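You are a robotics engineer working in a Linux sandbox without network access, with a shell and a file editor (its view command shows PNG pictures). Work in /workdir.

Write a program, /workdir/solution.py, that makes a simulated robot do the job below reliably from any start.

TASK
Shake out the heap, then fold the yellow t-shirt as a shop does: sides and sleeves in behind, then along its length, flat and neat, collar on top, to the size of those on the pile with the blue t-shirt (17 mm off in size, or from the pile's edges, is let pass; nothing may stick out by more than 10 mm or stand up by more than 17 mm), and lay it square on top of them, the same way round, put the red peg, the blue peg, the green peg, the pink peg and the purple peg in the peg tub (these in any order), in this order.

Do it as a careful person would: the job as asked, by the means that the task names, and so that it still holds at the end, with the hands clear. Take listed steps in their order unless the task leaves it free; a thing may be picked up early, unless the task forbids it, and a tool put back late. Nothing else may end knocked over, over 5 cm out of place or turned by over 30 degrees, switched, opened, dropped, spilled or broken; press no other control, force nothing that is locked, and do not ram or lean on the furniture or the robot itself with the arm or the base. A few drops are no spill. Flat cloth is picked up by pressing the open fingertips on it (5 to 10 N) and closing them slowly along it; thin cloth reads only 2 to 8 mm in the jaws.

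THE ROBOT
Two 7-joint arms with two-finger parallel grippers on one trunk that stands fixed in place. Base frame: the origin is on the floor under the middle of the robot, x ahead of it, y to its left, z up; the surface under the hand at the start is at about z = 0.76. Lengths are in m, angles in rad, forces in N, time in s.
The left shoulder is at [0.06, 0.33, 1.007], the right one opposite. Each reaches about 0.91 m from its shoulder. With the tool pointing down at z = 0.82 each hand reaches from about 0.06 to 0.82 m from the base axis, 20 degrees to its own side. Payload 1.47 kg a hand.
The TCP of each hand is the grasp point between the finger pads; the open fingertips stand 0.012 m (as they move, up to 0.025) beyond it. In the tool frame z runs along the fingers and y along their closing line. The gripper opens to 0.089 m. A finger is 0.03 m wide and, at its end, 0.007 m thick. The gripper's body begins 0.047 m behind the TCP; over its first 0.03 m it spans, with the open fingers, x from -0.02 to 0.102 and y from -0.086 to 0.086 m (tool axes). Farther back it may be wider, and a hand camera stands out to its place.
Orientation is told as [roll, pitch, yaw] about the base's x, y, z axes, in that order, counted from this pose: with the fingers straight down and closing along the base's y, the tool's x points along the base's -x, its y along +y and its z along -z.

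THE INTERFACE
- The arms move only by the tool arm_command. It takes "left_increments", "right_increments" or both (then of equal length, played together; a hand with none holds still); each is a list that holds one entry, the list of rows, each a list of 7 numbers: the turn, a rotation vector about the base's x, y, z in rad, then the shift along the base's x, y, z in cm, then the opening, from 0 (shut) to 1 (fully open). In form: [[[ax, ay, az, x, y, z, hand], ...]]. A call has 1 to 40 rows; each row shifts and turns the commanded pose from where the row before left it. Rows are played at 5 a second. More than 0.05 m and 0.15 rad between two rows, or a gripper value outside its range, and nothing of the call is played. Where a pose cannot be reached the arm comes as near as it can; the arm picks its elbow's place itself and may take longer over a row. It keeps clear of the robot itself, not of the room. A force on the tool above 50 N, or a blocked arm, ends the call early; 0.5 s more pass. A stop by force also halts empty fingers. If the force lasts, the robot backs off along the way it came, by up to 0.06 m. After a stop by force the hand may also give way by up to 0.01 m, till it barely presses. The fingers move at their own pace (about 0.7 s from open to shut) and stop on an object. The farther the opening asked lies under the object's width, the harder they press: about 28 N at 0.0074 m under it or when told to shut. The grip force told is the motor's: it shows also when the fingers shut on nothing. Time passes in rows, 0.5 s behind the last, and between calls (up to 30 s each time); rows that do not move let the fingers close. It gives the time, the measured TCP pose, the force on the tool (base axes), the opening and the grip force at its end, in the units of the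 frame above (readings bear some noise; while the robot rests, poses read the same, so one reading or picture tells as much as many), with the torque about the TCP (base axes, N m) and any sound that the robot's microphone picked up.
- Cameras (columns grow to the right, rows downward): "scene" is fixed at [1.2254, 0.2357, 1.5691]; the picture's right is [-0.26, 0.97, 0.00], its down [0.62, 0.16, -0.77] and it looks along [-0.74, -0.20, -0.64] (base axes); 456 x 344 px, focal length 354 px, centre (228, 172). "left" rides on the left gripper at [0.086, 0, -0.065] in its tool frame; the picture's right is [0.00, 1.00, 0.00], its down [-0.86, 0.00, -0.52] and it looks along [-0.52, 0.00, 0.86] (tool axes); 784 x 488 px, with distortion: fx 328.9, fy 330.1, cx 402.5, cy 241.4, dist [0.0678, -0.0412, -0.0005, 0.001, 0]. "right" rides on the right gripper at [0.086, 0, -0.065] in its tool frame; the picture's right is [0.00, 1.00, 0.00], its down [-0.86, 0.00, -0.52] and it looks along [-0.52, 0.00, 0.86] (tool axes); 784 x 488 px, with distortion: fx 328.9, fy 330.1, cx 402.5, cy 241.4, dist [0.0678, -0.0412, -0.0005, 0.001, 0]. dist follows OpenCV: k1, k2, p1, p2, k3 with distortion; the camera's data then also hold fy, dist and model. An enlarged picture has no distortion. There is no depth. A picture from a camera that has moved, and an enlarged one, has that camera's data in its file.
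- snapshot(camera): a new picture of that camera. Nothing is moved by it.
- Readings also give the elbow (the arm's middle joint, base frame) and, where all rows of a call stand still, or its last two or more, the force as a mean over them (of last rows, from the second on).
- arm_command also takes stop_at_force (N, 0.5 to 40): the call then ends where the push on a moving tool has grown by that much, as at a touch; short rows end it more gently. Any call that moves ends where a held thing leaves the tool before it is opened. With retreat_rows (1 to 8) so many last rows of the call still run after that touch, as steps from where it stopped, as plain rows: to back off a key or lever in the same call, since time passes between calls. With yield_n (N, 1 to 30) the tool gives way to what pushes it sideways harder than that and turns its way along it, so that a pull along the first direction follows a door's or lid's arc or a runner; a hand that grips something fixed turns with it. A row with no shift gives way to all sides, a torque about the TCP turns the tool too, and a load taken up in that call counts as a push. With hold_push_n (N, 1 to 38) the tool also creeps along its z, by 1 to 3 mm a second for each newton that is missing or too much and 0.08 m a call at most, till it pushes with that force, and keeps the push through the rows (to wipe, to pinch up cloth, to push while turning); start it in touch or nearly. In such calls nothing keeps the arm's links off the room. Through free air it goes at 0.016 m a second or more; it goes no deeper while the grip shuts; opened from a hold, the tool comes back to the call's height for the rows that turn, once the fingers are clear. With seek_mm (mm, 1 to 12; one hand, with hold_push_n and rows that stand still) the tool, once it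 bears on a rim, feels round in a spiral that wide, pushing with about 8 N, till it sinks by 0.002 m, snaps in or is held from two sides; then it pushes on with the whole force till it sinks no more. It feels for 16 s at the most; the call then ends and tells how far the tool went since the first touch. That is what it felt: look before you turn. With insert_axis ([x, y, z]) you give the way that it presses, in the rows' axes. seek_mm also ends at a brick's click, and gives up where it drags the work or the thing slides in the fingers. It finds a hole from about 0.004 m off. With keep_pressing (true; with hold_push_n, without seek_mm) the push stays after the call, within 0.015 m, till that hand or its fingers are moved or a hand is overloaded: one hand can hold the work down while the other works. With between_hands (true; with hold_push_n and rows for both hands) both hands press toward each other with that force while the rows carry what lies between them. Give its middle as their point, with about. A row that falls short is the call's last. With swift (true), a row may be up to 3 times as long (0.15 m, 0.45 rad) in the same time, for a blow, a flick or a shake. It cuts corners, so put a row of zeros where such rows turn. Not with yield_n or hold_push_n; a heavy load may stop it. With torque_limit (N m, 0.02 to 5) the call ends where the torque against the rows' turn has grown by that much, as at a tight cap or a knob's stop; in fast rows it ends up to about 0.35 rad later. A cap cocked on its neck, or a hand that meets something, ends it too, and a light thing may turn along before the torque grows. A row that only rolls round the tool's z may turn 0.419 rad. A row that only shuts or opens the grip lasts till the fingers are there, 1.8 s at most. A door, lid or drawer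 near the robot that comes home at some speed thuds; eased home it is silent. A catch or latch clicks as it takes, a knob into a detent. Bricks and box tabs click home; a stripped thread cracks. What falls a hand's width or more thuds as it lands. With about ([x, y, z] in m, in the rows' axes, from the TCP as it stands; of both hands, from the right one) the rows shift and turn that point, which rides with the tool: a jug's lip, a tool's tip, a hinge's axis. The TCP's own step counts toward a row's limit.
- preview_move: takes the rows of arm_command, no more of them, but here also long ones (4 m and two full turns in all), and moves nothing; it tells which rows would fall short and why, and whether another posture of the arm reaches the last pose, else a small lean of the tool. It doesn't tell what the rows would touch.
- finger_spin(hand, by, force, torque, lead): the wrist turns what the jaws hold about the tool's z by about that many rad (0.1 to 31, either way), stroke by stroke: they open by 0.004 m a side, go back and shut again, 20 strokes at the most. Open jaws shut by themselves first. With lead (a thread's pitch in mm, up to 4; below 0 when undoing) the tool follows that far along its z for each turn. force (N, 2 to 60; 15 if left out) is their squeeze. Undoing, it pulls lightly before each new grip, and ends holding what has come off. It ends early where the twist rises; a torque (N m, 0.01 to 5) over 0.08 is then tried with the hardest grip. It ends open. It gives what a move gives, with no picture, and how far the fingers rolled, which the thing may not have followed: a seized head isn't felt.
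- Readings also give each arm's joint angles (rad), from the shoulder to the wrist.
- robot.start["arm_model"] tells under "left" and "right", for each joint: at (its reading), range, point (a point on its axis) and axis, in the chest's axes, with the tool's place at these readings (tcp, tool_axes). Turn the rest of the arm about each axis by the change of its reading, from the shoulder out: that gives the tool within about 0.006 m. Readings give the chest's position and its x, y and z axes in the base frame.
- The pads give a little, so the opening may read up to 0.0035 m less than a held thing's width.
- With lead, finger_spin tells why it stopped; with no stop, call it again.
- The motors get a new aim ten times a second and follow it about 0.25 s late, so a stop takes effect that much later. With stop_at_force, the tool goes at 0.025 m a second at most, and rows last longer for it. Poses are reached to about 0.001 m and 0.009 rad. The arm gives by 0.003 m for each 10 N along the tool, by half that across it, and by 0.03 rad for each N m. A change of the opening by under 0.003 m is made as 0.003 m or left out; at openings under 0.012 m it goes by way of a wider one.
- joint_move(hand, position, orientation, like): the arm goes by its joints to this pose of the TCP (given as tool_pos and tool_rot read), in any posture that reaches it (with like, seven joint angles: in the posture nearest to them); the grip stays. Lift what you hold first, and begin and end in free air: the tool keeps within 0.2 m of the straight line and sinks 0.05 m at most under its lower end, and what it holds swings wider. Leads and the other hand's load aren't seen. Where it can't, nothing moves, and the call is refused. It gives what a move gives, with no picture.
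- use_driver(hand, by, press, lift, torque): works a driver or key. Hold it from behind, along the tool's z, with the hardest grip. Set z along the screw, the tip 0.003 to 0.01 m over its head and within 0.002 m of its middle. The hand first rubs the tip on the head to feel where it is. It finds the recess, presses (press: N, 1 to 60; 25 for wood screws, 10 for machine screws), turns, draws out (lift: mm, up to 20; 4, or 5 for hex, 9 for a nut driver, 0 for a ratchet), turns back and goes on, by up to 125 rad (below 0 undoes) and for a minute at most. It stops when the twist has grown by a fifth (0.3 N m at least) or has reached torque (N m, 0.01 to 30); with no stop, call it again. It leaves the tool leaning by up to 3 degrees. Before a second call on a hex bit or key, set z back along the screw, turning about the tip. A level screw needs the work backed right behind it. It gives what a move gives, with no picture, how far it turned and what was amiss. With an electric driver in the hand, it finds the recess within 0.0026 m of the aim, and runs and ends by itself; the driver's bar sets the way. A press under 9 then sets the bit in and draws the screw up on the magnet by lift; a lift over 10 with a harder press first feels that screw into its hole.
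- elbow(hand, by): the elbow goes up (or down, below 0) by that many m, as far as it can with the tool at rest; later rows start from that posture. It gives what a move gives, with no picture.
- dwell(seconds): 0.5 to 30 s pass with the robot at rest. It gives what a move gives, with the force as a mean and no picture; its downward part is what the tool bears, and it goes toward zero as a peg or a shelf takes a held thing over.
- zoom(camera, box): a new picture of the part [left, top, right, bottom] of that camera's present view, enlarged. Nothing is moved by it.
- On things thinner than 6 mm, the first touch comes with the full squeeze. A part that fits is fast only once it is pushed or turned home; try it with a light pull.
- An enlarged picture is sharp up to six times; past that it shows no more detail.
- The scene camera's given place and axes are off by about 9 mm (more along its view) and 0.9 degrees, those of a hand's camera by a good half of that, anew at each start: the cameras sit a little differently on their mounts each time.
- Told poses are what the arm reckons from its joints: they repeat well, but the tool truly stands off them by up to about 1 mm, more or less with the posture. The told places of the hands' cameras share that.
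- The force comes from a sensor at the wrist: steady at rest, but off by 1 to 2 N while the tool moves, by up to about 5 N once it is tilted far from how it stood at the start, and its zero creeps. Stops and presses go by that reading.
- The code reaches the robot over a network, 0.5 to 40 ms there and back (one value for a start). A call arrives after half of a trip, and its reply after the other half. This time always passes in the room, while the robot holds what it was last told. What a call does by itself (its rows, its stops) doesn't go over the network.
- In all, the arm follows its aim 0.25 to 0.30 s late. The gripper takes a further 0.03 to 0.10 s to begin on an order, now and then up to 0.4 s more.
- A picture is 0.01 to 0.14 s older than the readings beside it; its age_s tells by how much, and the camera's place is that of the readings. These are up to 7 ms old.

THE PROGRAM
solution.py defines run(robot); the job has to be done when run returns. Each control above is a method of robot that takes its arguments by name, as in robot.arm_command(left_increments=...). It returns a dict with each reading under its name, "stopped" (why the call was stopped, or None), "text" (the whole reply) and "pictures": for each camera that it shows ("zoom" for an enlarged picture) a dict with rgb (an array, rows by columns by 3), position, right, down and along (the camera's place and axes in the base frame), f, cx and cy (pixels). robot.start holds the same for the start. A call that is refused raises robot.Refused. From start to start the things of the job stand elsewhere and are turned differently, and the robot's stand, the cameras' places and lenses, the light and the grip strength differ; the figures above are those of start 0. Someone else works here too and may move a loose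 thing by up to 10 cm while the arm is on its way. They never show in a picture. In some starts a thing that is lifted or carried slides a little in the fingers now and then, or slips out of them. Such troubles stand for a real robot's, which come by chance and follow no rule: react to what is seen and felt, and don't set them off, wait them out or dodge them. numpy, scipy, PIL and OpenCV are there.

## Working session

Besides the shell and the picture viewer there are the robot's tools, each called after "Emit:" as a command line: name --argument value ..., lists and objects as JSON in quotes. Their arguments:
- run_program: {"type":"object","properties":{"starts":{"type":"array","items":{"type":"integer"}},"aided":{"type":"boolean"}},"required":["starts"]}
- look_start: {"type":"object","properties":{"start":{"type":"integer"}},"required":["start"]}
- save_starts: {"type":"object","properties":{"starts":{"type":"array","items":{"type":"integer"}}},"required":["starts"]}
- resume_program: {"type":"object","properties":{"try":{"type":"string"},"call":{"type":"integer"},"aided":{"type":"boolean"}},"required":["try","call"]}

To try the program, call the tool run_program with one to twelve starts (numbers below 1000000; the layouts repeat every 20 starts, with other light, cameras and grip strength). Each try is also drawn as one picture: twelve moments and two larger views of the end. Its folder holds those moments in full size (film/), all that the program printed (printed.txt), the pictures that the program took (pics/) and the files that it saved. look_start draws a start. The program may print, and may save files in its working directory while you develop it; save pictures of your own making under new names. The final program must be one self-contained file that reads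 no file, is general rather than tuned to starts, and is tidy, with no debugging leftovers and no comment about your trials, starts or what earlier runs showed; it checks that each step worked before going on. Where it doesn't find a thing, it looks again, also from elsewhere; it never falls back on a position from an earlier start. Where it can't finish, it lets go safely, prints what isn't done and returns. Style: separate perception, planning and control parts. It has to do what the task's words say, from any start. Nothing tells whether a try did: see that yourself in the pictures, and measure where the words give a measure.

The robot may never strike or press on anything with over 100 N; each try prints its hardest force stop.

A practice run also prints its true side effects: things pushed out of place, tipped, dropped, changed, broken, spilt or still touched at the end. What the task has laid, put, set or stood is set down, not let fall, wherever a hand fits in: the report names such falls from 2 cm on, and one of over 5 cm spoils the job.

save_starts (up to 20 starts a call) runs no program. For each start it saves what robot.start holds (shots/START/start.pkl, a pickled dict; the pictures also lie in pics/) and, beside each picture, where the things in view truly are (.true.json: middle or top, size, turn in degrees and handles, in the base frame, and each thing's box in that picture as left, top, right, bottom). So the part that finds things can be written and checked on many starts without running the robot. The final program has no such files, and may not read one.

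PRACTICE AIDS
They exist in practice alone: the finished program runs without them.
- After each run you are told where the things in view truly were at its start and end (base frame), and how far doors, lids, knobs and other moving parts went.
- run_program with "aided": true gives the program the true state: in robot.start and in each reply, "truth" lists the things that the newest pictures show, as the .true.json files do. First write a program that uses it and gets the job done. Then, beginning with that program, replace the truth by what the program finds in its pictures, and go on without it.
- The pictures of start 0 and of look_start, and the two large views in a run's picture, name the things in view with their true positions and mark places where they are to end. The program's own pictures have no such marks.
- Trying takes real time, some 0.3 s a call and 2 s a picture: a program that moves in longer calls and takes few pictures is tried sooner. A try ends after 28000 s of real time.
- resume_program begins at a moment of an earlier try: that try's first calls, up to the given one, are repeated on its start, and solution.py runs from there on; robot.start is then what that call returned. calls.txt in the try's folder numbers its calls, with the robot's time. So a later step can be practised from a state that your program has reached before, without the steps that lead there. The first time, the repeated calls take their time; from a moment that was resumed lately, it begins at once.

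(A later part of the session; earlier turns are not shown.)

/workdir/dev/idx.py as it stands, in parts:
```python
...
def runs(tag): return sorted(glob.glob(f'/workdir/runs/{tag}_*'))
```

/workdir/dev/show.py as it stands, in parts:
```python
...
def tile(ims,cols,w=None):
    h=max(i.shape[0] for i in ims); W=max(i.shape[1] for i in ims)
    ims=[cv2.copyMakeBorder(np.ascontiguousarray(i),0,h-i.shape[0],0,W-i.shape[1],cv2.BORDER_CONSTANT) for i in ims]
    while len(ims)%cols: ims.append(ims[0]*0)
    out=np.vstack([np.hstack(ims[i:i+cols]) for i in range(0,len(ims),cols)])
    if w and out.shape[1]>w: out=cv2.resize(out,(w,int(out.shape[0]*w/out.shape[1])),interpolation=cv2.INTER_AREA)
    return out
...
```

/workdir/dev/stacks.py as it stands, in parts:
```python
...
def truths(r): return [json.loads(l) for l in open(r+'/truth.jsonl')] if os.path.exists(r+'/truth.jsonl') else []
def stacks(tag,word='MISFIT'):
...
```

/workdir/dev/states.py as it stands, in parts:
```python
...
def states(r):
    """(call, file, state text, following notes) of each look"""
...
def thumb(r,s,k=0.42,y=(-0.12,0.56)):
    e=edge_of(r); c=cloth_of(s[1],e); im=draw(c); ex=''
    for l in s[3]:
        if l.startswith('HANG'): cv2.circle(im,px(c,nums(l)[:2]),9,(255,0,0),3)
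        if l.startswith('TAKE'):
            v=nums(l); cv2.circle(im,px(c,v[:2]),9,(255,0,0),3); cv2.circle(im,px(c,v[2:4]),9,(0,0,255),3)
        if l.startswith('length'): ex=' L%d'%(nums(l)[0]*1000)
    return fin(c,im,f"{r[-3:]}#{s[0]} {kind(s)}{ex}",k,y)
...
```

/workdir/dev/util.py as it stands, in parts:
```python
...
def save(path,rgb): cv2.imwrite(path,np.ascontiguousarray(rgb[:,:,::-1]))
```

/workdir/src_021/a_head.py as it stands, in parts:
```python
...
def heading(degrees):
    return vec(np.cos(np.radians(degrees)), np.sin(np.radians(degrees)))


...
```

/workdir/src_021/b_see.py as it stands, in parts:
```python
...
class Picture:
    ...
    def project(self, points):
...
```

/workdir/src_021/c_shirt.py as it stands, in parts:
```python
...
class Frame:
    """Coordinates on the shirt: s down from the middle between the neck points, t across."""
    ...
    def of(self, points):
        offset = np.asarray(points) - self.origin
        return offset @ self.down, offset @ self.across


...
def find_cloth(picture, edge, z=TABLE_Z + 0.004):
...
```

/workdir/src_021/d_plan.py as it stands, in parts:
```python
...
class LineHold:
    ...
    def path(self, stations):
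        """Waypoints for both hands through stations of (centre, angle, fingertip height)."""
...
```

View /tmp/a.png

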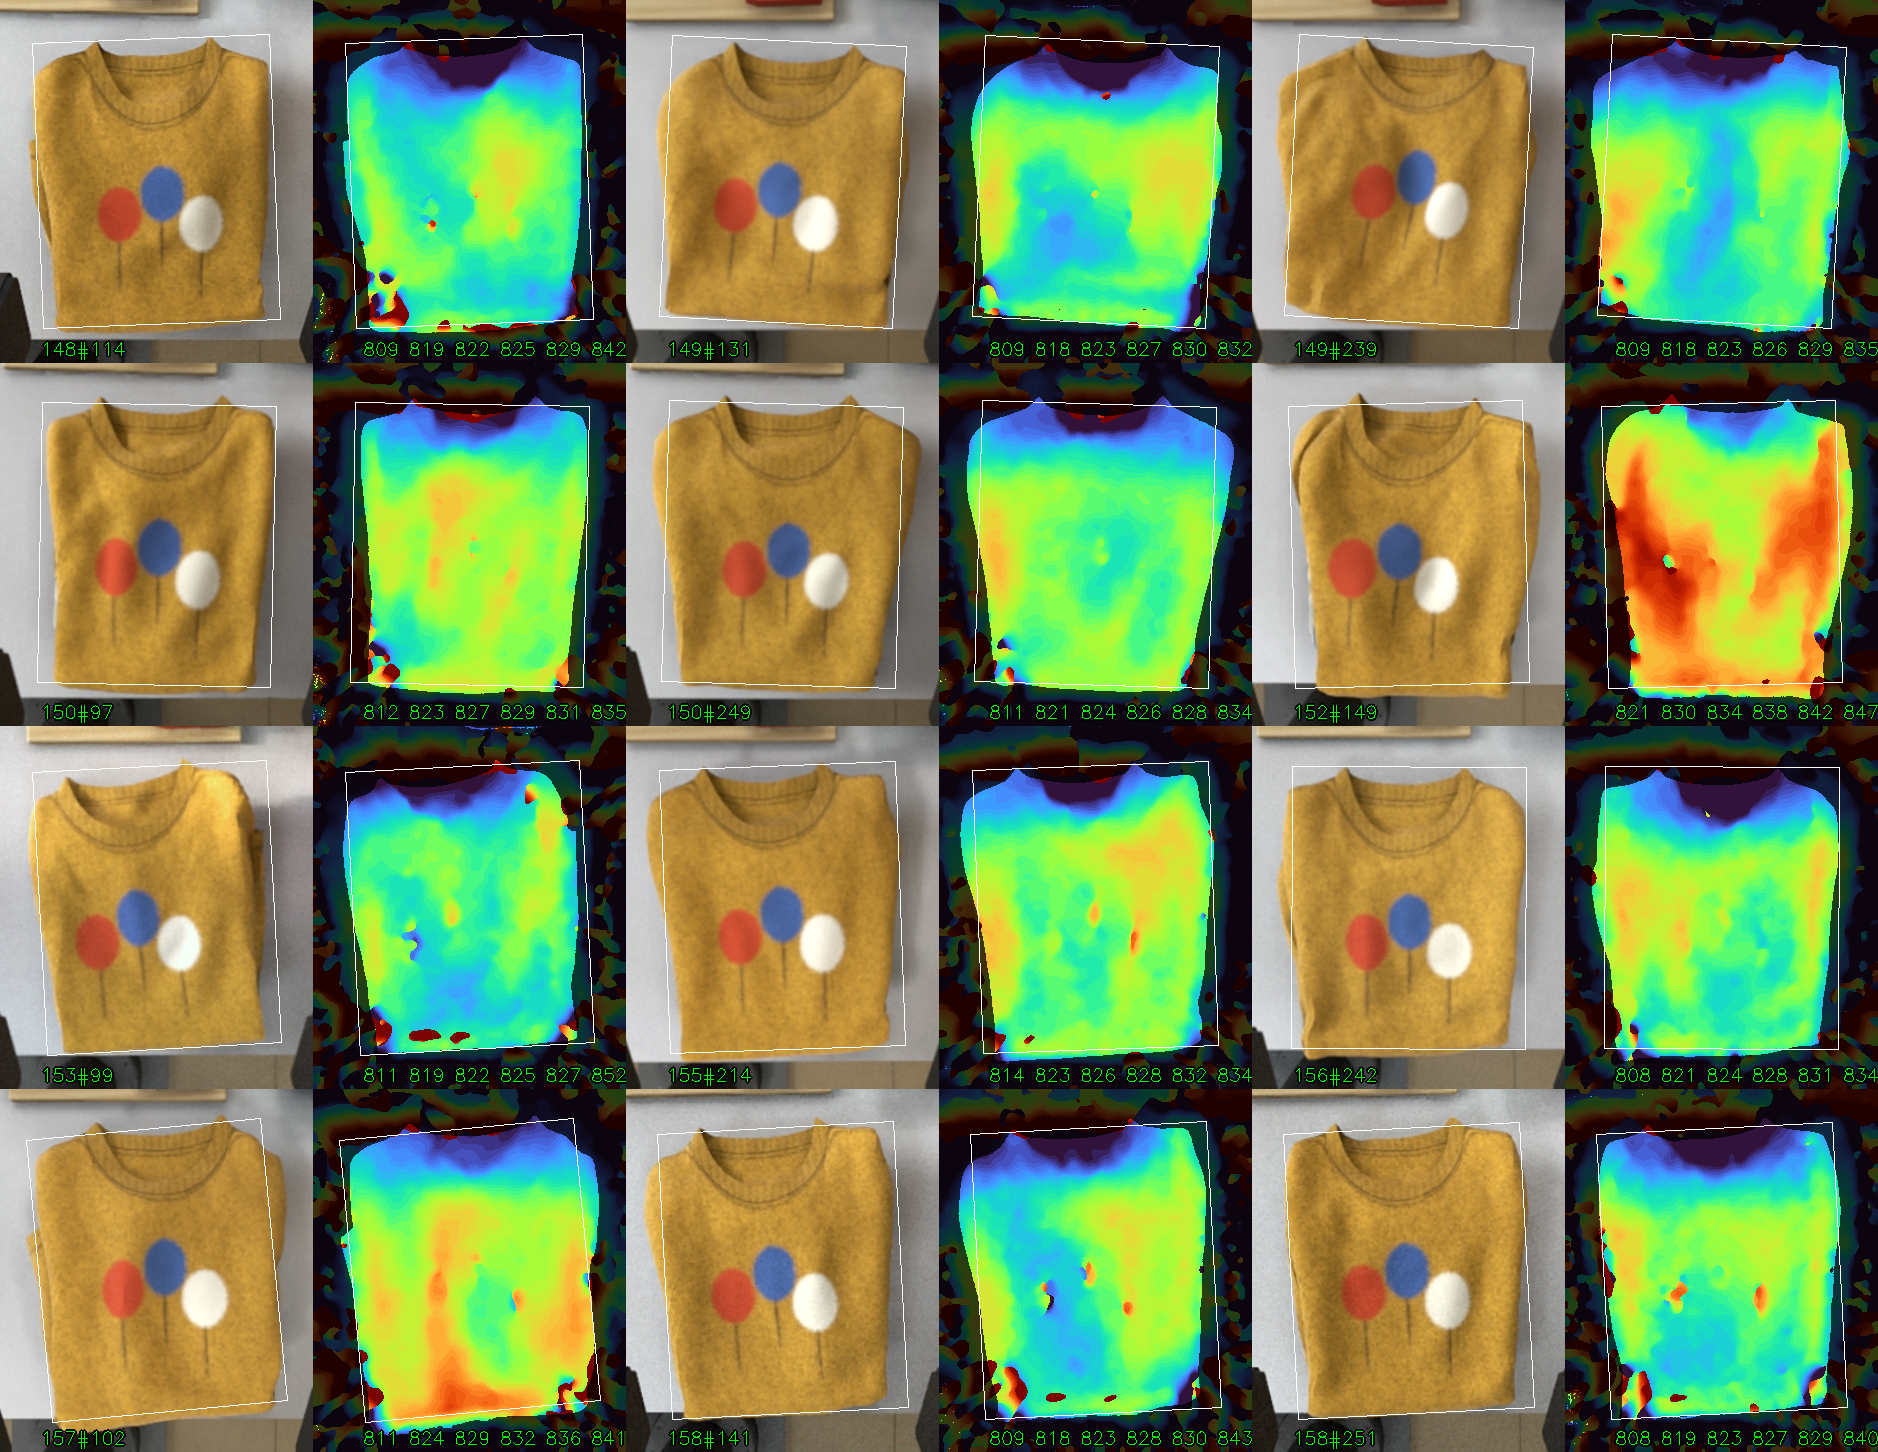

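```bash
cd /workdir && rm -f /tmp/a.png; python3 dev/stacks.py 021 PATTED | cut -c1-330; cat > /tmp/m.py <<'E'
import sys; sys.path.insert(0,'/workdir')
from dev.stacks import *
for s in stacks('021'):
    y=s['truth']['yellow t-shirt']; b=s['truth']['folded blue t-shirt']
    f=S.Frame(b['centre'][:2],S.heading(b['yaw']+90))
    C=np.array([f.of(c[:2]) for c in y['corners']])*1000
    C=C[np.lexsort((C[:,1]>0,C[:,0]>0))]
    H=np.array([f.of(c[:2]) for c in y['own_corners'][:2]])*1000
    v=eval(s['var'])
    print(s['r'][-3:],s['n'],v['inset'],v['pitch'],v['back'],'corners',C.round().astype(int).tolist(),'neck',(np.array(f.of(y['neck'][:2]))*1000).round(),'hem',H.round().astype(int).tolist(),'top',y['top_z'],'pile err',(np.array(f.of(s['centre']))*1000).round(1),round(s['angle']-b['yaw']-90,1))
E
python3 /tmp/m.py
```

```text
149 152 'inset': 0.027, 'pitch': 0, 'shoulder': 0.018, 'hem': 0.018, 'back': 0.13, 'over': 0.012} top 0.8026 []
     {'centre': [0.432, -0.219, 0.813], 'corners': [[0.326, -0.304, 0.808], [0.536, -0.32, 0.816], [0.538, -0.12, 0.794], [0.333, -0.122, 0.816]], 'top_z': 0.836, 'own_corners': [[0.523, -0.149, 0.803], [0.489, -0.283, 0.805], [0.506, -0.216, 0.81], [0.478, -0.226, 0.813]], 'lies_open': 0.31, 'neck': [0.554, -0.227, 0.803]}
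     {'centre': [0.446, -0.218, 0.791], 'size': [0.189, 0.229, 0.021], 'yaw': -94.0, 'tilt': 0, 'foot_top_z': [0.781, 0.802]}
152 170 'inset': 0.036, 'pitch': 0, 'shoulder': 0.018, 'hem': 0.034, 'back': 0.15, 'over': 0.012} top 0.8112 []
     {'centre': [0.422, -0.205, 0.814], 'corners': [[0.325, -0.125, 0.819], [0.317, -0.281, 0.812], [0.529, -0.297, 0.818], [0.532, -0.105, 0.804]], 'top_z': 0.837, 'own_corners': [[0.49, -0.166, 0.803], [0.467, -0.274, 0.813], [0.501, -0.197, 0.813], [0.489, -0.232, 0.803]], 'lies_open': 0.29, 'neck': [0.551, -0.206, 0.803]}
     {'centre': [0.436, -0.199, 0.791], 'size': [0.189, 0.229, 0.021], 'yaw': -89.0, 'tilt': 0, 'foot_top_z': [0.781, 0.802]}
158 272 'inset': 0.036, 'pitch': 0, 'shoulder': 0.01, 'hem': 0.018, 'back': 0.15, 'over': 0.0} top 0.8013 []
     {'centre': [0.43, -0.206, 0.812], 'corners': [[0.315, -0.124, 0.813], [0.331, -0.295, 0.818], [0.547, -0.298, 0.807], [0.544, -0.108, 0.805]], 'top_z': 0.832, 'own_corners': [[0.495, -0.151, 0.803], [0.499, -0.259, 0.809], [0.489, -0.178, 0.806], [0.498, -0.242, 0.812]], 'lies_open': 0.32, 'neck': [0.556, -0.195, 0.798]}
     {'centre': [0.437, -0.206, 0.791], 'size': [0.189, 0.229, 0.021], 'yaw': -88.0, 'tilt': 0, 'foot_top_z': [0.781, 0.802]}
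148 114 0.027 0 0.13 corners [[-111, -88], [-114, 84], [101, -101], [99, 97]] neck [116.  -5.] hem [[51, 57], [54, -42]] top 0.836 pile err [ 4.9 -2.9] -0.8
149 131 0.027 0 0.13 corners [[-112, -95], [-115, 89], [95, -97], [90, 95]] neck [105.  -4.] hem [[70, 76], [47, -63]] top 0.837 pile err [-1.   1.8] 1.2
149 239 0.027 25 0.13 corners [[-116, -92], [-107, 94], [106, -94], [82, 116]] neck [110.  -6.] hem [[45, 62], [35, -81]] top 0.839 pile err [-1.1  1.6] 0.9
150 97 0.036 0 0.15 corners [[-118, -79], [-117, 77], [103, -96], [97, 93]] neck [112.  -2.] hem [[59, 32], [51, -44]] top 0.834 pile err [-2.9 -2.8] 0.9
150 249 0.027 25 0.15 corners [[-110, -87], [-119, 77], [96, -114], [83, 115]] neck [111.   2.] hem [[62, 55], [55, -35]] top 0.836 pile err [-2.7 -2.2] 1.4
152 149 0.036 0 0.15 corners [[-120, -77], [-113, 74], [92, -98], [97, 88]] neck [112. -11.] hem [[55, 32], [28, -74]] top 0.841 pile err [-1.6 -1. ] 0.4
153 99 0.027 25 0.13 corners [[-113, -85], [-117, 79], [99, -74], [96, 99]] neck [107.  19.] hem [[70, 33], [57, -48]] top 0.836 pile err [-1.4  1.2] 1.0
155 214 0.027 25 0.13 corners [[-113, -86], [-123, 84], [107, -84], [93, 109]] neck [108.  12.] hem [[55, 30], [47, -50]] top 0.834 pile err [-2.7  0.6] 1.1
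156 242 0.036 0 0.13 corners [[-109, -85], [-121, 79], [93, -92], [96, 100]] neck [108.   5.] hem [[51, 75], [48, -54]] top 0.837 pile err [0.9 2.7] 0.8
157 102 0.027 25 0.15 corners [[-113, -87], [-116, 92], [90, -112], [100, 97]] neck [115.  -9.] hem [[44, 84], [42, -62]] top 0.839 pile err [-3.2 -0.2] 1.3
158 141 0.036 25 0.15 corners [[-107, -84], [-118, 83], [109, -80], [96, 110]] neck [115.  12.] hem [[61, 58], [56, -55]] top 0.834 pile err [-0.4  1.7] 1.0
158 251 0.036 0 0.15 corners [[-108, -85], [-114, 85], [111, -90], [109, 93]] neck [117.   8.] hem [[55, 54], [58, -54]] top 0.836 pile err [1.8 1.6] 1.0
```

View /tmp/a.png

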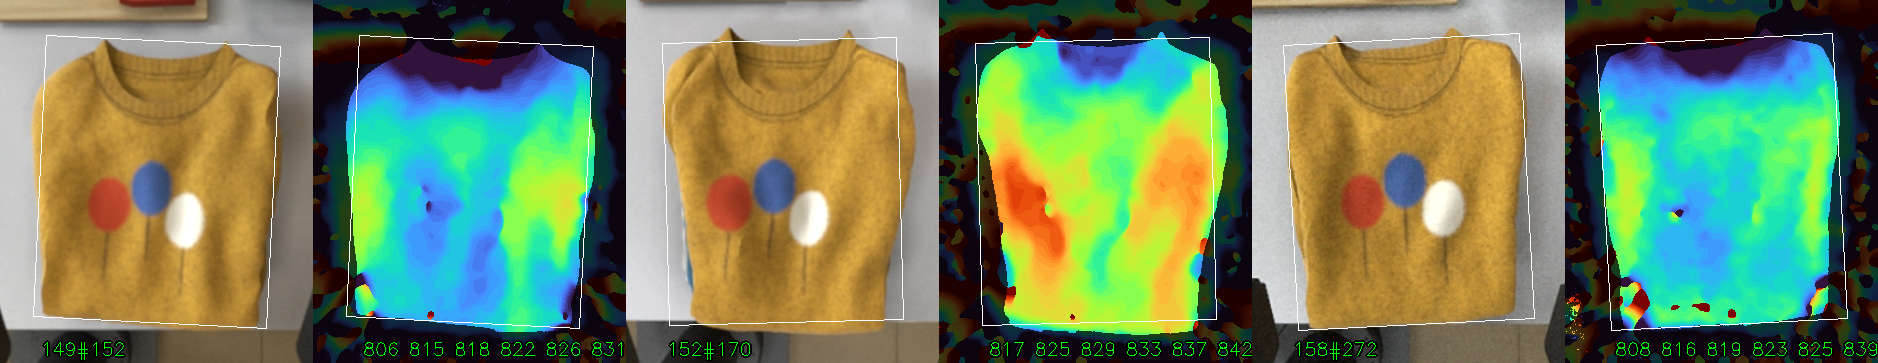

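```bash
cd /workdir && cat > /tmp/m.py <<'E'
import sys; sys.path.insert(0,'/workdir')
from dev.stacks import *
ims=[]
for s in stacks('021'):
    y=s['truth']['yellow t-shirt']; b=s['truth']['folded blue t-shirt']
    f=S.Frame(b['centre'][:2],S.heading(b['yaw']+90))
    p=s['ps'][-1]
    lo=s['centre']-(0.145,0.125); hi=s['centre']+(0.145,0.125)
    out=[]
    for z in (0.804,0.814):
        c=S.find_cloth(p,0.30,z); a,t=f.of(c.outline); out.append((a,t))
    a,t=out[0]; neck=a.max(); 
    top=[a[(np.abs(t-u)<0.002)&(a>0)].max() for u in np.arange(-0.075,0.076,0.005)]
    a,t=out[1]
    bot=[a[(np.abs(t-u)<0.002)&(a<0)].min() for u in np.arange(-0.07,0.071,0.005)]
    L=[t[(np.abs(a-u)<0.002)&(t>0)].max() for u in np.arange(-0.1,0.081,0.005)]
    R=[t[(np.abs(a-u)<0.002)&(t<0)].min() for u in np.arange(-0.1,0.081,0.005)]
    v=eval(s['var']); m=lambda x:int(round(x*1000))
    print(s['r'][-3:],s['n'],v['inset'],v['pitch'],'collar max/med',m(neck),m(np.median(top)),'fold',m(min(bot)),m(np.median(bot)),'left max/med/min',m(max(L)),m(np.median(L)),m(min(L)),'right',m(min(R)),m(np.median(R)),m(max(R)),'| len',m(neck-min(bot)),m(np.median(top)-np.median(bot)),'wid',m(max(L)-min(R)),m(np.median(L)-np.median(R)))
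    im=p.rgb.copy()
    for q in y['corners']+[y['neck']]:
        cv2.circle(im,tuple(p.project(q).round().astype(int).tolist()),3,(255,0,0),-1)
    ims.append(cv2.resize(im[70:400,240:560],None,fx=1.4,fy=1.4))
save('/tmp/a.png',tile(ims[:4],4,1900))
E
rm -f /tmp/a.png; python3 /tmp/m.py
```

```text
148 114 0.027 0 collar max/med 128 117 fold -120 -118 left max/med/min 100 95 85 right -100 -96 -85 | len 248 235 wid 201 191
149 131 0.027 0 collar max/med 121 107 fold -120 -118 left max/med/min 108 99 90 right -103 -97 -92 | len 241 226 wid 211 197
149 239 0.027 25 collar max/med 120 111 fold -124 -120 left max/med/min 114 105 97 right -104 -95 -90 | len 244 231 wid 218 200
150 97 0.036 0 collar max/med 128 113 fold -127 -125 left max/med/min 90 81 77 right -100 -95 -88 | len 255 238 wid 190 176
150 249 0.027 25 collar max/med 129 114 fold -124 -123 left max/med/min 108 94 78 right -114 -102 -87 | len 253 237 wid 222 195
152 149 0.036 0 collar max/med 129 115 fold -131 -128 left max/med/min 94 82 76 right -112 -107 -84 | len 260 244 wid 206 189
153 99 0.027 25 collar max/med 125 111 fold -120 -119 left max/med/min 105 98 83 right -90 -87 -81 | len 246 229 wid 195 185
155 214 0.027 25 collar max/med 122 111 fold -129 -126 left max/med/min 112 98 86 right -100 -93 -84 | len 251 237 wid 212 191
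156 242 0.036 0 collar max/med 122 110 fold -126 -123 left max/med/min 110 105 87 right -95 -89 -82 | len 248 233 wid 206 194
157 102 0.027 25 collar max/med 127 117 fold -135 -128 left max/med/min 105 97 91 right -112 -102 -95 | len 263 245 wid 218 199
158 141 0.036 25 collar max/med 130 119 fold -124 -121 left max/med/min 113 102 88 right -93 -87 -81 | len 253 240 wid 207 189
158 251 0.036 0 collar max/med 133 121 fold -120 -117 left max/med/min 102 97 86 right -100 -92 -83 | len 253 238 wid 202 189
```

View /tmp/a.png

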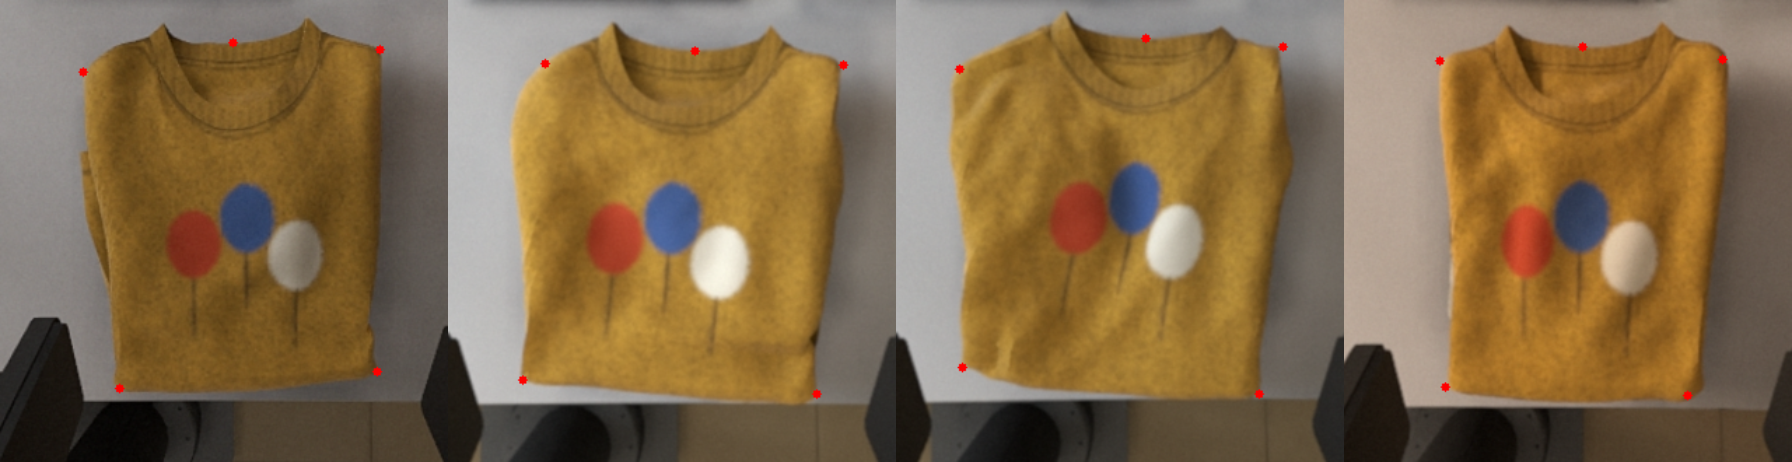

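```bash
cd /workdir && cat > /tmp/m.py <<'E'
import sys; sys.path.insert(0,'/workdir')
from dev.states import *
ims=[]
for r in runs('021'):
    for s in states(r)[10:]:
        ims.append(thumb(r,s,0.31))
save('/tmp/a.png',tile(ims,9,1950)); print(len(ims))
E
rm -f /tmp/a.png; python3 /tmp/m.py; grep -B9 -A8 "TROUBLE the right hand fell" runs/021_start155/notes.txt | grep -v "   T " | cut -c1-260;  grep -B12 -A9 "TROUBLE the right hand fell" runs/021_start151/notes.txt | grep -v "   T " | cut -c1-260
```

```text
45
#129 [311s r2886]    . arm l [ 336 -145  844] g6.5 F[0.7, -2.9, -0.4] q[ 1.8  0.4 -0.7  2.2 -0.4  0.4  3. ] r [ 359 -281  852] g6.5 F[-0.2, 1.2, -0.1] q[-0.1 -0.7  0.4  3.1  0.9  0.3  1. ]
#129 [311s r2886]    ! right hand out of reach, approached as far as the arm can: row 17 (row 17: the arm would meet the robot's body; short by 0.021 m and 0.0 rad)
#130 [312s r2898]    . elb l [ 335 -146  843] g6.5 F[0.5, -2.8, -0.2] q[ 1.8  0.3 -0.7  2.2 -0.4  0.4  3.1] r [ 359 -281  853] g6.5 F[-0.2, 1.2, 0.0] q[-0.1 -0.7  0.4  3.1  0.9  0.3  1. ]
#130 [312s r2898]    ! right hand out of reach, approached as far as the arm can: row 1
#131 [312s r2908]    . arm l [ 335 -146  843] g6.5 F[0.6, -2.8, -0.5] q[ 1.8  0.3 -0.7  2.2 -0.4  0.4  3.1] r [ 359 -281  853] g6.5 F[-0.1, 1.1, 0.0] q[-0.1 -0.7  0.4  3.1  0.9  0.3  1. ]
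#131 [312s r2908]    ! right hand out of reach, approached as far as the arm can: row 1 (row 1: the arm would meet the robot's body; short by 0.021 m and 0.0 rad)
#132 [313s r2918]    . elb l [ 335 -146  843] g6.5 F[0.5, -2.9, -0.4] q[ 1.8  0.3 -0.7  2.2 -0.4  0.4  3.1] r [ 359 -281  853] g6.5 F[-0.1, 1.3, 0.0] q[-0.1 -0.7  0.4  3.1  0.9  0.3  1. ]
#132 [313s r2918]    ! right hand out of reach, approached as far as the arm can: row 1
#132 [313s r2918] TROUBLE the right hand fell short of its goal
#133 [317s r2977]    . arm l [ 388   87 1035] g6.5 F[-0.4, -1.0, -1.2] q[ 1.8 -0.7 -0.8  2.3 -0.7  1.3  2. ] r [ 401 -112 1036] g0.0 F[0.3, -0.3, -0.1] q[-0.1 -0.5  0.6  2.3  0.3  1.1  0.7]
#133 [317s r2977]    STOP stopped in row 15 (right hand): the held thing left the tool; the commanded pose is now the measured one
#133 [317s r2977] TROUBLE in let_go stopped in row 15 (right hand): the held thing left the tool; the commanded pose is now the measured one
#134 [318s r2991]    . arm l [ 388   87 1035] g50.3 F[-0.2, -1.1, -0.4] q[ 1.8 -0.7 -0.8  2.3 -0.7  1.3  2. ] r [ 401 -112 1036] g50.3 F[0.3, -0.4, 0.0] q[-0.1 -0.5  0.6  2.3  0.3  1.1  0.7]
#135 [320s r3000]    . arm l [ 496  187 1213] g88.7 F[-0.3, -1.3, -0.9] q[ 1.9 -0.7 -0.9  1.7 -0.9  1.7  0.9] r [ 402 -219 1160] g88.7 F[0.4, -0.5, 0.1] q[-0.  -0.8  0.3  2.3  0.1  1.1  0.2]
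#136 [322s r3002]    . elb l [ 496  187 1212] g88.7 F[-0.1, -1.3, -0.8] q[ 1.  -0.3 -0.5  1.7 -0.4  1.4  0.5] r [ 402 -219 1160] g88.7 F[0.2, -0.4, -0.1] q[-0.  -0.8  0.3  2.3  0.1  1.1  0.2]
#136 [322s r3002]    ! left hand out of reach, approached as far as the arm can: row 1
#109 [251s r2247] STATE 0 area 0.1096 neck 0.0041 0.0522 up False [] hem True frame False exp None
#110 [257s r2259]    . arm l [417 202 792] g40.3 F[-0.2, -0.2, 0.2] q[ 0.5  0.  -0.1  2.6 -0.   0.5 -0.4] r [662 -24 792] g40.3 F[0.6, 0.5, 3.0] q[ 3.1 -1.2 -2.   1.1 -1.1  1.3 -1.5]
#111 [266s r2354]    . arm l [419 201 789] g6.3 F[0.0, 0.0, 6.9] q[ 0.5  0.1 -0.1  2.6 -0.   0.5 -0.4] r [663 -24 793] g6.3 F[0.5, -0.4, 7.4] q[ 3.1 -1.2 -2.   1.1 -1.1  1.3 -1.5]
#111 [266s r2354] TAKE side [0.4189 0.2014] [ 0.6631 -0.0239] span 0.3323 gaps 0.0063 0.0063
#112 [269s r2400]    . arm l [ 460  366 1231] g5.0 F[-0.2, -0.8, -1.1] q[ 0.4 -0.1 -0.4  1.4 -0.1  1.9 -1.6] r [ 471   11 1213] g6.3 F[0.1, 0.9, -0.3] q[ 3.1 -0.6 -1.6  1.  -0.8  2.  -0.6]
#112 [269s r2400]    ! right hand out of reach, approached as far as the arm can: row 14 (row 14: joint 1 at its end (1 is at the shoulder); short by 0.023 m and 0.052 rad)
#113 [270s r2410]    . elb l [ 460  366 1230] g5.0 F[-0.3, -0.8, -0.5] q[ 0.4 -0.1 -0.4  1.4 -0.1  1.9 -1.6] r [ 471   11 1212] g6.3 F[0.0, 0.9, -0.6] q[ 3.1 -0.6 -1.6  1.  -0.8  2.  -0.6]
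#113 [270s r2410]    ! right hand out of reach, approached as far as the arm can: row 1
#114 [271s r2418]    . arm l [ 462  365 1236] g5.0 F[-0.4, -1.0, -0.3] q[ 0.4 -0.1 -0.4  1.4 -0.   1.9 -1.6] r [ 469   11 1215] g6.3 F[0.1, 0.9, -0.3] q[ 3.1 -0.6 -1.6  1.  -0.8  1.9 -0.5]
#114 [271s r2418]    ! right hand out of reach, approached as far as the arm can: row 1 (row 1: joint 1 at its end (1 is at the shoulder); short by 0.023 m and 0.052 rad)
#115 [272s r2427]    . elb l [ 462  365 1235] g5.0 F[-0.1, -0.4, -0.7] q[ 0.4 -0.1 -0.4  1.4 -0.   1.9 -1.6] r [ 469   11 1215] g6.3 F[0.1, 0.9, -0.4] q[ 3.1 -0.6 -1.7  1.  -0.7  1.9 -0.6]
#115 [272s r2427]    ! right hand out of reach, approached as far as the arm can: row 1
#115 [272s r2427] TROUBLE the right hand fell short of its goal
#116 [274s r2443]    . arm l [ 457  354 1223] g5.0 F[-0.3, -0.4, 0.0] q[ 0.4 -0.2 -0.4  1.4 -0.1  1.8 -1.2] r [ 466   17 1208] g6.3 F[0.1, 0.3, -0.4] q[ 3.1 -0.6 -1.6  1.  -0.8  2.  -0.4]
#116 [274s r2443]    ! right hand out of reach, approached as far as the arm can: row 4 (row 4: joint 1 at its end (1 is at the shoulder); short by 0.008 m and 0.07 rad)
#117 [274s r2451]    . elb l [ 457  354 1223] g5.0 F[-0.1, -0.1, 0.1] q[ 0.4 -0.2 -0.4  1.4 -0.1  1.8 -1.2] r [ 466   17 1208] g6.3 F[0.1, 0.2, -0.4] q[ 3.1 -0.6 -1.6  1.  -0.8  2.  -0.4]
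#117 [274s r2451]    ! left hand out of reach, approached as far as the arm can: row 1
#118 [276s r2460]    . elb l [ 457  355 1223] g5.0 F[0.3, -0.1, -0.3] q[ 0.4 -0.2 -0.4  1.4 -0.1  1.8 -1.2] r [ 465   18 1208] g6.3 F[0.1, 0.4, -0.8] q[ 3.1 -0.6 -1.7  1.  -0.7  1.9 -0.4]
#118 [276s r2460]    ! right hand out of reach, approached as far as the arm can: row 1
#119 [278s r2492]    . arm l [615 324 860] g5.0 F[-0.3, 0.0, 0.1] q[ 0.3  0.4 -0.3  1.8  0.2  0.9 -0.2] r [600  50 895] g6.3 F[0.4, 0.1, -0.1] q[ 3.1 -1.3 -1.6  1.2 -1.4  1.6  0.3]
#119 [278s r2492]    ! right hand out of reach, approached as far as the arm can: row 9 (row 9: joint 1 at its end (1 is at the shoulder); short by 0.04 m and 0.07 rad)
#120 [279s r2504]    . elb l [614 324 860] g5.0 F[-0.2, 0.0, 0.4] q[ 0.3  0.4 -0.3  1.8  0.2  0.9 -0.2] r [601  50 895] g6.3 F[0.2, 0.3, -0.2] q[ 3.1 -1.3 -1.6  1.2 -1.4  1.6  0.3]
```

View /tmp/a.png

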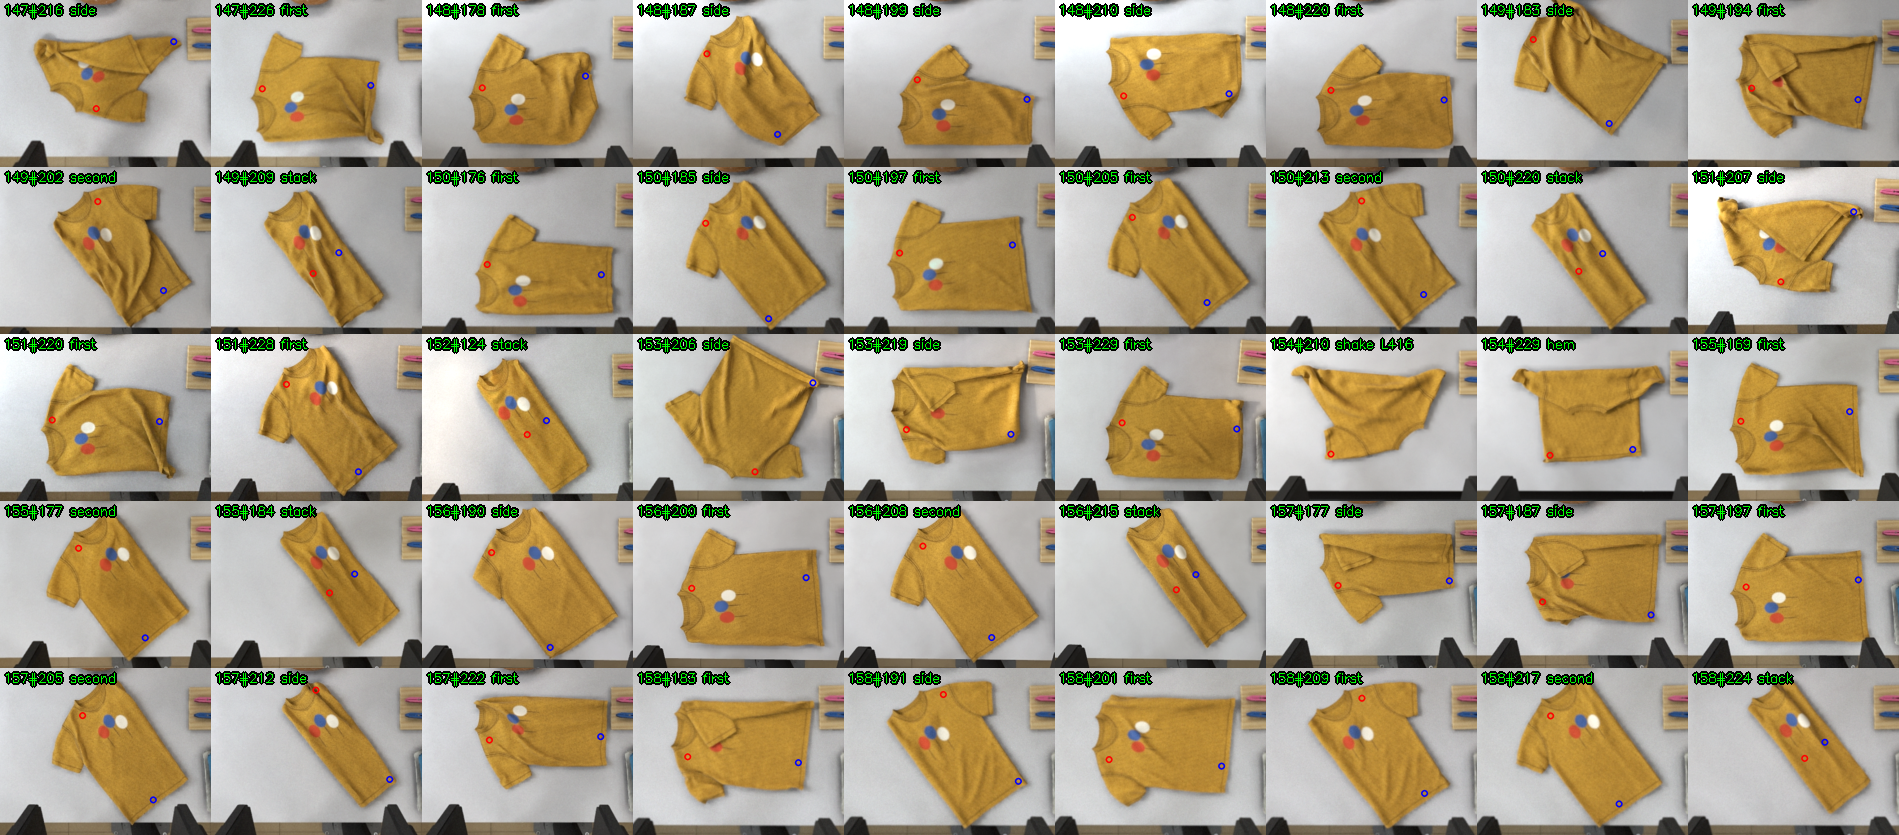

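```bash
cd /workdir && grep -E "^#(9[0-9]|10[0-9]|110) " runs/021_start151/notes.txt | grep -v "   T " | cut -c1-220; echo; grep -E "^#(185|190|191) .*STATE" runs/021_start15[068]/notes.txt | cut -c1-250; cat > /tmp/m.py <<'E'
import sys; sys.path.insert(0,'/workdir')
from dev.stacks import *
for r in runs('021'):
    last=None
    for t in truths(r):
        for x in t['truth']:
            if 'board' in x['name']:
                v=(tuple(x['centre'][:2]),x['yaw'])
                if last and v!=last: print(r[-3:],t['n'],t['cam'],last,'->',v)
                last=v
E
python3 /tmp/m.py; grep -h SURVEY runs/021*/notes.txt | cut -c1-70
```

```text
#91 [196s r1695]    . arm l [ 443  250 1439] g4.0 F[0.0, -0.1, -0.6] q[ 0.3 -0.7 -0.   1.8 -0.1  0.9  0.1] r [343  74 987] g88.8 F[-0.7, 0.3, -1.2] q[ 0.5  0.2  0.4  2.8  0.  -1.3 -0.1]
#92 [196s r1697] low end [0.4858 0.2706 0.9544] from holder [ 0.0216  0.025  -0.4731] miss -0.0006 gap 0.004
#93 [198s r1716]    . arm l [ 443  250 1439] g4.0 F[0.0, 0.0, -0.5] q[ 0.3 -0.7 -0.   1.8 -0.1  0.9  0.1] r [486 271 977] g88.8 F[-1.1, -0.1, -1.1] q[ 0.7  0.9  0.4  1.8 -0.  -1.  -0.3]
#94 [200s r1729]    . arm l [ 443  250 1439] g4.0 F[-0.2, -0.2, -0.5] q[ 0.3 -0.7 -0.   1.8 -0.1  0.9  0.1] r [486 271 977] g1.7 F[-1.3, 0.2, -1.3] q[ 0.7  0.9  0.4  1.8 -0.  -1.  -0.3]
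#94 [200s r1729] length 0.4469 0.004 0.0017
#95 [204s r1768]    . arm l [ 392  448 1221] g4.0 F[-0.3, -0.4, 0.0] q[ 0.2 -0.3 -0.4  1.6 -0.1  1.8 -0.4] r [ 392    2 1219] g1.7 F[0.5, 1.0, -0.7] q[ 1.2  0.1 -0.4  1.1  0.1  1.9 -0.3]
#96 [206s r1789]    . arm l [ 392  448 1221] g4.0 F[0.2, -0.5, -0.2] q[ 0.2 -0.3 -0.4  1.6 -0.1  1.8 -0.4] r [ 392    1 1220] g1.7 F[0.5, 1.0, -0.6] q[ 1.2  0.1 -0.5  1.1  0.1  1.9 -0.3]
#97 [209s r1824]    . arm l [662 449 800] g4.0 F[-0.1, -0.3, 0.0] q[ 0.1  0.7 -0.4  1.6  0.3  0.9 -0.6] r [662   2 799] g1.7 F[1.0, 0.2, 0.0] q[ 0.7  1.  -0.4  1.1  0.4  1.1 -0.7]
#98 [210s r1834]    . arm l [662 449 799] g50.5 F[0.0, -0.2, 0.2] q[ 0.1  0.7 -0.4  1.6  0.3  0.9 -0.6] r [662   1 799] g50.2 F[0.4, 0.3, -0.1] q[ 0.7  1.  -0.4  1.1  0.4  1.1 -0.7]
#99 [214s r1848]    . arm l [ 496  190 1212] g88.8 F[-0.2, -0.2, 0.5] q[ 0.6 -0.3 -0.2  1.8 -0.2  1.3  0.4] r [ 402 -220 1160] g88.8 F[0.2, 0.5, -0.3] q[ 1.  -0.8 -0.3  2.3 -0.6  1.2  0.8]
#100 [214s r1851]    hem 0.0064 0.1379
#100 [214s r1851] STATE 0 area 0.0737 neck 0.0017 0.0531 up False [] hem True frame False exp None
#101 [220s r1863]    . arm l [467 192 791] g39.9 F[-0.1, -0.1, 0.4] q[ 0.3  0.2 -0.   2.4  0.   0.6  2.6] r [612  18 791] g40.3 F[0.3, 0.4, 0.1] q[ 0.9  0.9 -0.5  1.3  0.4  1.  -1.9]
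#102 [230s r1993]    . arm l [469 192 786] g3.3 F[-0.4, 0.0, 7.0] q[ 0.3  0.2 -0.   2.4  0.   0.5  2.6] r [614  19 788] g5.6 F[-0.4, 0.9, 7.2] q[ 0.9  0.9 -0.5  1.3  0.4  1.  -1.9]
#102 [230s r1993] TAKE hem [0.4693 0.1918] [0.6139 0.0194] span 0.2251 gaps 0.0033 0.0056
#103 [234s r2053]    . arm l [ 482  347 1301] g3.3 F[-0.4, -0.4, -0.4] q[ 0.2  0.1 -0.2  1.   0.1  2.   1. ] r [ 367  140 1296] g5.3 F[-0.1, 0.1, -0.7] q[ 1.7  0.2 -0.7  1.  -0.1  1.5 -0.1]
#104 [237s r2077]    . arm l [ 481  347 1301] g3.3 F[-0.4, -0.1, 0.4] q[ 0.2  0.  -0.2  1.   0.1  2.   1. ] r [ 367  140 1296] g5.3 F[0.0, 0.5, -1.0] q[ 1.7  0.2 -0.8  1.  -0.1  1.5 -0.1]
#105 [239s r2093]    . arm l [ 397  391 1219] g3.3 F[-0.3, -0.2, 0.0] q[ 0.2 -0.3 -0.3  1.6 -0.1  1.8  1. ] r [ 293  188 1219] g5.0 F[0.2, 0.3, -0.6] q[ 1.5  0.4 -0.6  1.   0.4  1.7 -0.1]
#106 [244s r2166]    . arm l [774 191 794] g3.3 F[-0.3, 0.0, 0.5] q[ 0.2  1.1 -0.1  1.   0.1  1.   1.2] r [672 -10 795] g5.3 F[-0.2, 0.3, 3.2] q[ 0.8  1.1 -0.6  1.   0.5  1.2 -0.8]
#107 [246s r2237]    . arm l [779 189 852] g30.4 F[0.2, -0.4, 0.4] q[ 0.2  1.  -0.1  0.8  0.1  1.2  1.2] r [682 -16 853] g30.0 F[0.0, 0.3, -0.4] q[ 0.7  1.  -0.6  0.9  0.5  1.3 -0.8]
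#108 [251s r2244]    . arm l [ 496  190 1213] g88.8 F[0.2, -0.2, 0.3] q[ 0.4 -0.3  0.   1.8 -0.1  1.3  0.4] r [ 402 -220 1160] g88.8 F[0.1, 0.3, 0.0] q[ 1.1 -0.9 -0.4  2.3 -0.7  1.3  0.9]
#109 [251s r2247]    hem 0.0056 0.1421
#109 [251s r2247] STATE 0 area 0.1096 neck 0.0041 0.0522 up False [] hem True frame False exp None
#110 [257s r2259]    . arm l [417 202 792] g40.3 F[-0.2, -0.2, 0.2] q[ 0.5  0.  -0.1  2.6 -0.   0.5 -0.4] r [662 -24 792] g40.3 F[0.6, 0.5, 3.0] q[ 3.1 -1.2 -2.   1.1 -1.1  1.3 -1.5]

runs/021_start150/notes.txt:#185 [434s r3822] STATE 1 area 0.1088 neck 0.0012 0.0537 up True [] hem False frame True exp ([0.745, 0.283], -143, -1, 0.016)
runs/021_start156/notes.txt:#190 [449s r3757] STATE 1 area 0.1108 neck 0.0015 0.0536 up True [(-1, False, 0.0032)] hem True frame True exp ([0.744, 0.284], -143, -1, 0.005)
runs/021_start158/notes.txt:#191 [457s r4320] STATE 1 area 0.1113 neck 0.0014 0.0539 up True [] hem False frame True exp ([0.699, 0.352], -143, 1, 0.004)
151 137 right ((0.689, -0.156), -1.0) -> ((0.697, -0.145), -3.0)
153 148 right ((0.678, -0.165), 0.0) -> ((0.688, -0.149), -1.0)
153 187 right ((0.688, -0.149), -1.0) -> ((0.7, -0.132), -3.0)
154 150 right ((0.578, -0.165), 0.0) -> ((0.579, -0.165), 0.0)
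#19 [21s r50] SURVEY 0.3 -0.025 0.7933 [-0.0004  0.0014 -0.0143  0.004
#18 [20s r43] SURVEY 0.3 -0.039 0.7894 [ 0.0021 -0.0022 -0.0041  0.004
#19 [21s r49] SURVEY 0.302 -0.039 0.7916 [ 0.0012 -0.0053  0.0099 -0.0
#19 [20s r43] SURVEY 0.302 -0.037 0.7957 [ 0.0007 -0.0033  0.0022  0.0
#18 [20s r48] SURVEY 0.302 -0.029 0.7934 [-0.0061  0.0024  0.0008  0.0
#19 [21s r48] SURVEY 0.302 -0.037 0.8002 [-0.0002 -0.0003  0.006   0.0
#19 [21s r49] SURVEY 0.302 -0.037 0.7913 [-0.0024  0.0016  0.0005 -0.0
#18 [20s r42] SURVEY 0.2 -0.041 0.7883 [ 0.0009  0.0048  0.0046  0.004
#19 [20s r44] SURVEY 0.302 -0.033 0.7937 [-0.0022  0.0019  0.0008 -0.0
#19 [20s r44] SURVEY 0.302 -0.035 0.7928 [-0.0019  0.0026  0.0172  0.0
#18 [21s r50] SURVEY 0.302 -0.039 0.7982 [ 0.0077  0.0002 -0.0042 -0.0
#19 [20s r43] SURVEY 0.302 -0.021 0.7903 [ 0.0042 -0.0025  0.0081 -0.0
```

```bash
cd /workdir && cat dev/t_policy.py; cat > /tmp/m.py <<'E'
import sys; sys.path.insert(0,'/workdir')
from dev.states import *
rows=[]
for r in runs('021')+runs('018'):
    L=[l for l in open(r+'/notes.txt') if '   . ' in l or 'STATE' in l or 'TAKE' in l]
    for i,l in enumerate(L):
        if 'STATE' in l and i+3<len(L) and 'TAKE' in L[i+3]:
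            g=lambda l:[[float(x) for x in q.split()] for q in re.findall(r'q\[([^\]]*)\]',l)]
            a,b=g(L[i-1]),g(L[i+1])
            rows.append((r[-3:],l.split()[0],L[i+3].split()[4],a,b))
print(len(rows))
for h in (0,1):
    A=np.array([x[3][h] for x in rows]); B=np.array([x[4][h] for x in rows])
    print('hand',h,'overview j3 pct',np.percentile(A[:,2],[0,5,25,50,75,95,100]),'pinch j3',np.percentile(B[:,2],[0,5,25,50,75,95,100]),'j1',np.percentile(B[:,0],[0,5,50,95,100]))
    for x in rows:
        if abs(x[4][h][2])>0.9 or abs(x[4][h][0])>1.8: print('   ',x[:3],x[3][h],x[4][h])
E
python3 /tmp/m.py
```

```text
import sys; sys.path.insert(0,'/workdir')
from dev.states import *
from multiprocessing import Pool
class A:
    def pinch(s,p,**k): s.j.pts={'left':p['left'].pose[:2]}
class Job(S.ShirtJob):
    def __init__(s):
        s.size=S.Panel(None,0.227,0.188,0); s.steps=['x']; s.folds=0; s.pts=[]; s.expected=None; s.free_side=None; s.arms=A(); s.arms.j=s
    def stack(s,e): s.pts=e
    def fold_second_side(s,e,o): s.pts=e
    def fold_first_side(s,e,o): s.pts=e
    def spread_from_side(s,e): s.pts=e
    def spread_from_corners(s,e): s.pts=e
    def stand_by(s): pass
    def shake_out(s): pass
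log=[]; S.note=lambda *a: log.append(a)
def hands(r,a,b):
    L=[l for l in open(r+'/notes.txt') if '. arm' in l and a<int(l.split()[0][1:])<b]
    return [np.array([[int(x) for x in m.split()] for m in re.findall(r'[lr] \[([^\]]*)\] g',l)])/1000 for l in L],[[float(g) for g in re.findall(r'g(\d+\.\d)',l)] for l in L]
def prior(j,r,a,b):
    if kind(a) not in ('side','first','second') or any('TROUBLE' in l for l in a[3]): return
    P,G=hands(r,a[0],b[0]); i=max(i for i,g in enumerate(G) if max(g)<12); p=P[i][:,:2]; ang=S.bearing(p[0]-p[1]); n=S.heading(ang-90)
    way=n*np.sign((p[0]-P[i-1][0,:2])@n)
    j.expected=S.Frame(p[0]+0.048*S.heading(ang)-0.075*way,-S.heading(ang)); j.free_side=None if kind(a)=='second' else -int(np.sign(j.expected.across@way))
def judge(r,a,s,k):
    c=cloth_of(s[1],edge_of(r)); j=Job(); j.folds=int(s[2].split()[1]); log.clear(); prior(j,r,a,s); e=j.expected
    try: j.advance(c)
    except S.Trouble as t: j.steps.append('ERR')
    im=draw(c)
    if e: cv2.drawMarker(im,px(c,e.origin),(0,255,0),0,20,3)
    for h,p in dict(j.pts).items(): cv2.circle(im,px(c,p),10,(255,0,0) if h=='left' else (0,0,255),4)
    return j.steps[-1],c.area,fin(c,im,f"{r[-3:]}#{s[0]} {kind(a)[:2]}>{j.steps[-1]}",k,(-0.12,0.5)),kind(a),list(log),(r[-3:],s[0])
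def do(r):
    out=[]; ss=states(r)
    for a,s in zip(ss,ss[1:]):
        try: out.append(judge(r,a,s,0.32))
        except S.Trouble: continue
    return out
if __name__=='__main__':
    with Pool(2) as p: out=sum(p.map(do,runs(sys.argv[1])),[])
    import collections; print(sorted(collections.Counter((o[3],o[0]) for o in out).items()))
    pickle.dump(out,open('/tmp/pol.pkl','wb'))
222
hand 0 overview j3 pct [-0.5 -0.4 -0.3 -0.1  0.1  0.2  0.5] pinch j3 [-2.    -0.8   -0.5   -0.2    0.     0.195  0.4  ] j1 [-0.4 -0.1  0.3  1.   2.3]
    ('154', '#128', 'corner') [1.1, -0.6, -0.3, 1.9, -0.4, 1.5, 0.8] [2.3, -0.2, -1.9, 2.5, -0.4, 0.6, -0.5]
    ('155', '#159', 'side') [1.0, -0.3, -0.5, 1.7, -0.4, 1.4, 0.6] [1.2, 0.1, -1.0, 2.5, 0.2, 0.5, -0.8]
    ('135', '#74', 'corner') [0.8, -0.4, -0.3, 1.9, -0.3, 1.3, 0.6] [1.1, 0.0, -1.0, 2.6, 0.1, 0.5, -0.9]
    ('135', '#84', 'side') [1.0, -0.4, -0.5, 1.9, -0.4, 1.3, 0.6] [2.0, -0.3, -2.0, 2.4, -0.5, 0.6, -0.8]
    ('135', '#119', 'corner') [0.9, -0.4, -0.3, 1.9, -0.3, 1.3, 0.6] [1.1, 0.0, -1.1, 2.6, 0.0, 0.5, -0.8]
    ('145', '#124', 'corner') [0.9, -0.4, -0.4, 1.9, -0.3, 1.3, 0.6] [1.2, -0.0, -1.0, 2.7, -0.0, 0.5, -0.6]
hand 1 overview j3 pct [-2.7 -0.2  0.   0.1  0.2  0.3  0.4] pinch j3 [-2.  -0.3  0.   0.2  0.4  0.6  0.8] j1 [0.  0.2 0.5 0.9 3.1]
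    ('151', '#109', 'side') [1.1, -0.9, -0.4, 2.3, -0.7, 1.3, 0.9] [3.1, -1.2, -2.0, 1.1, -1.1, 1.3, -1.5]
```

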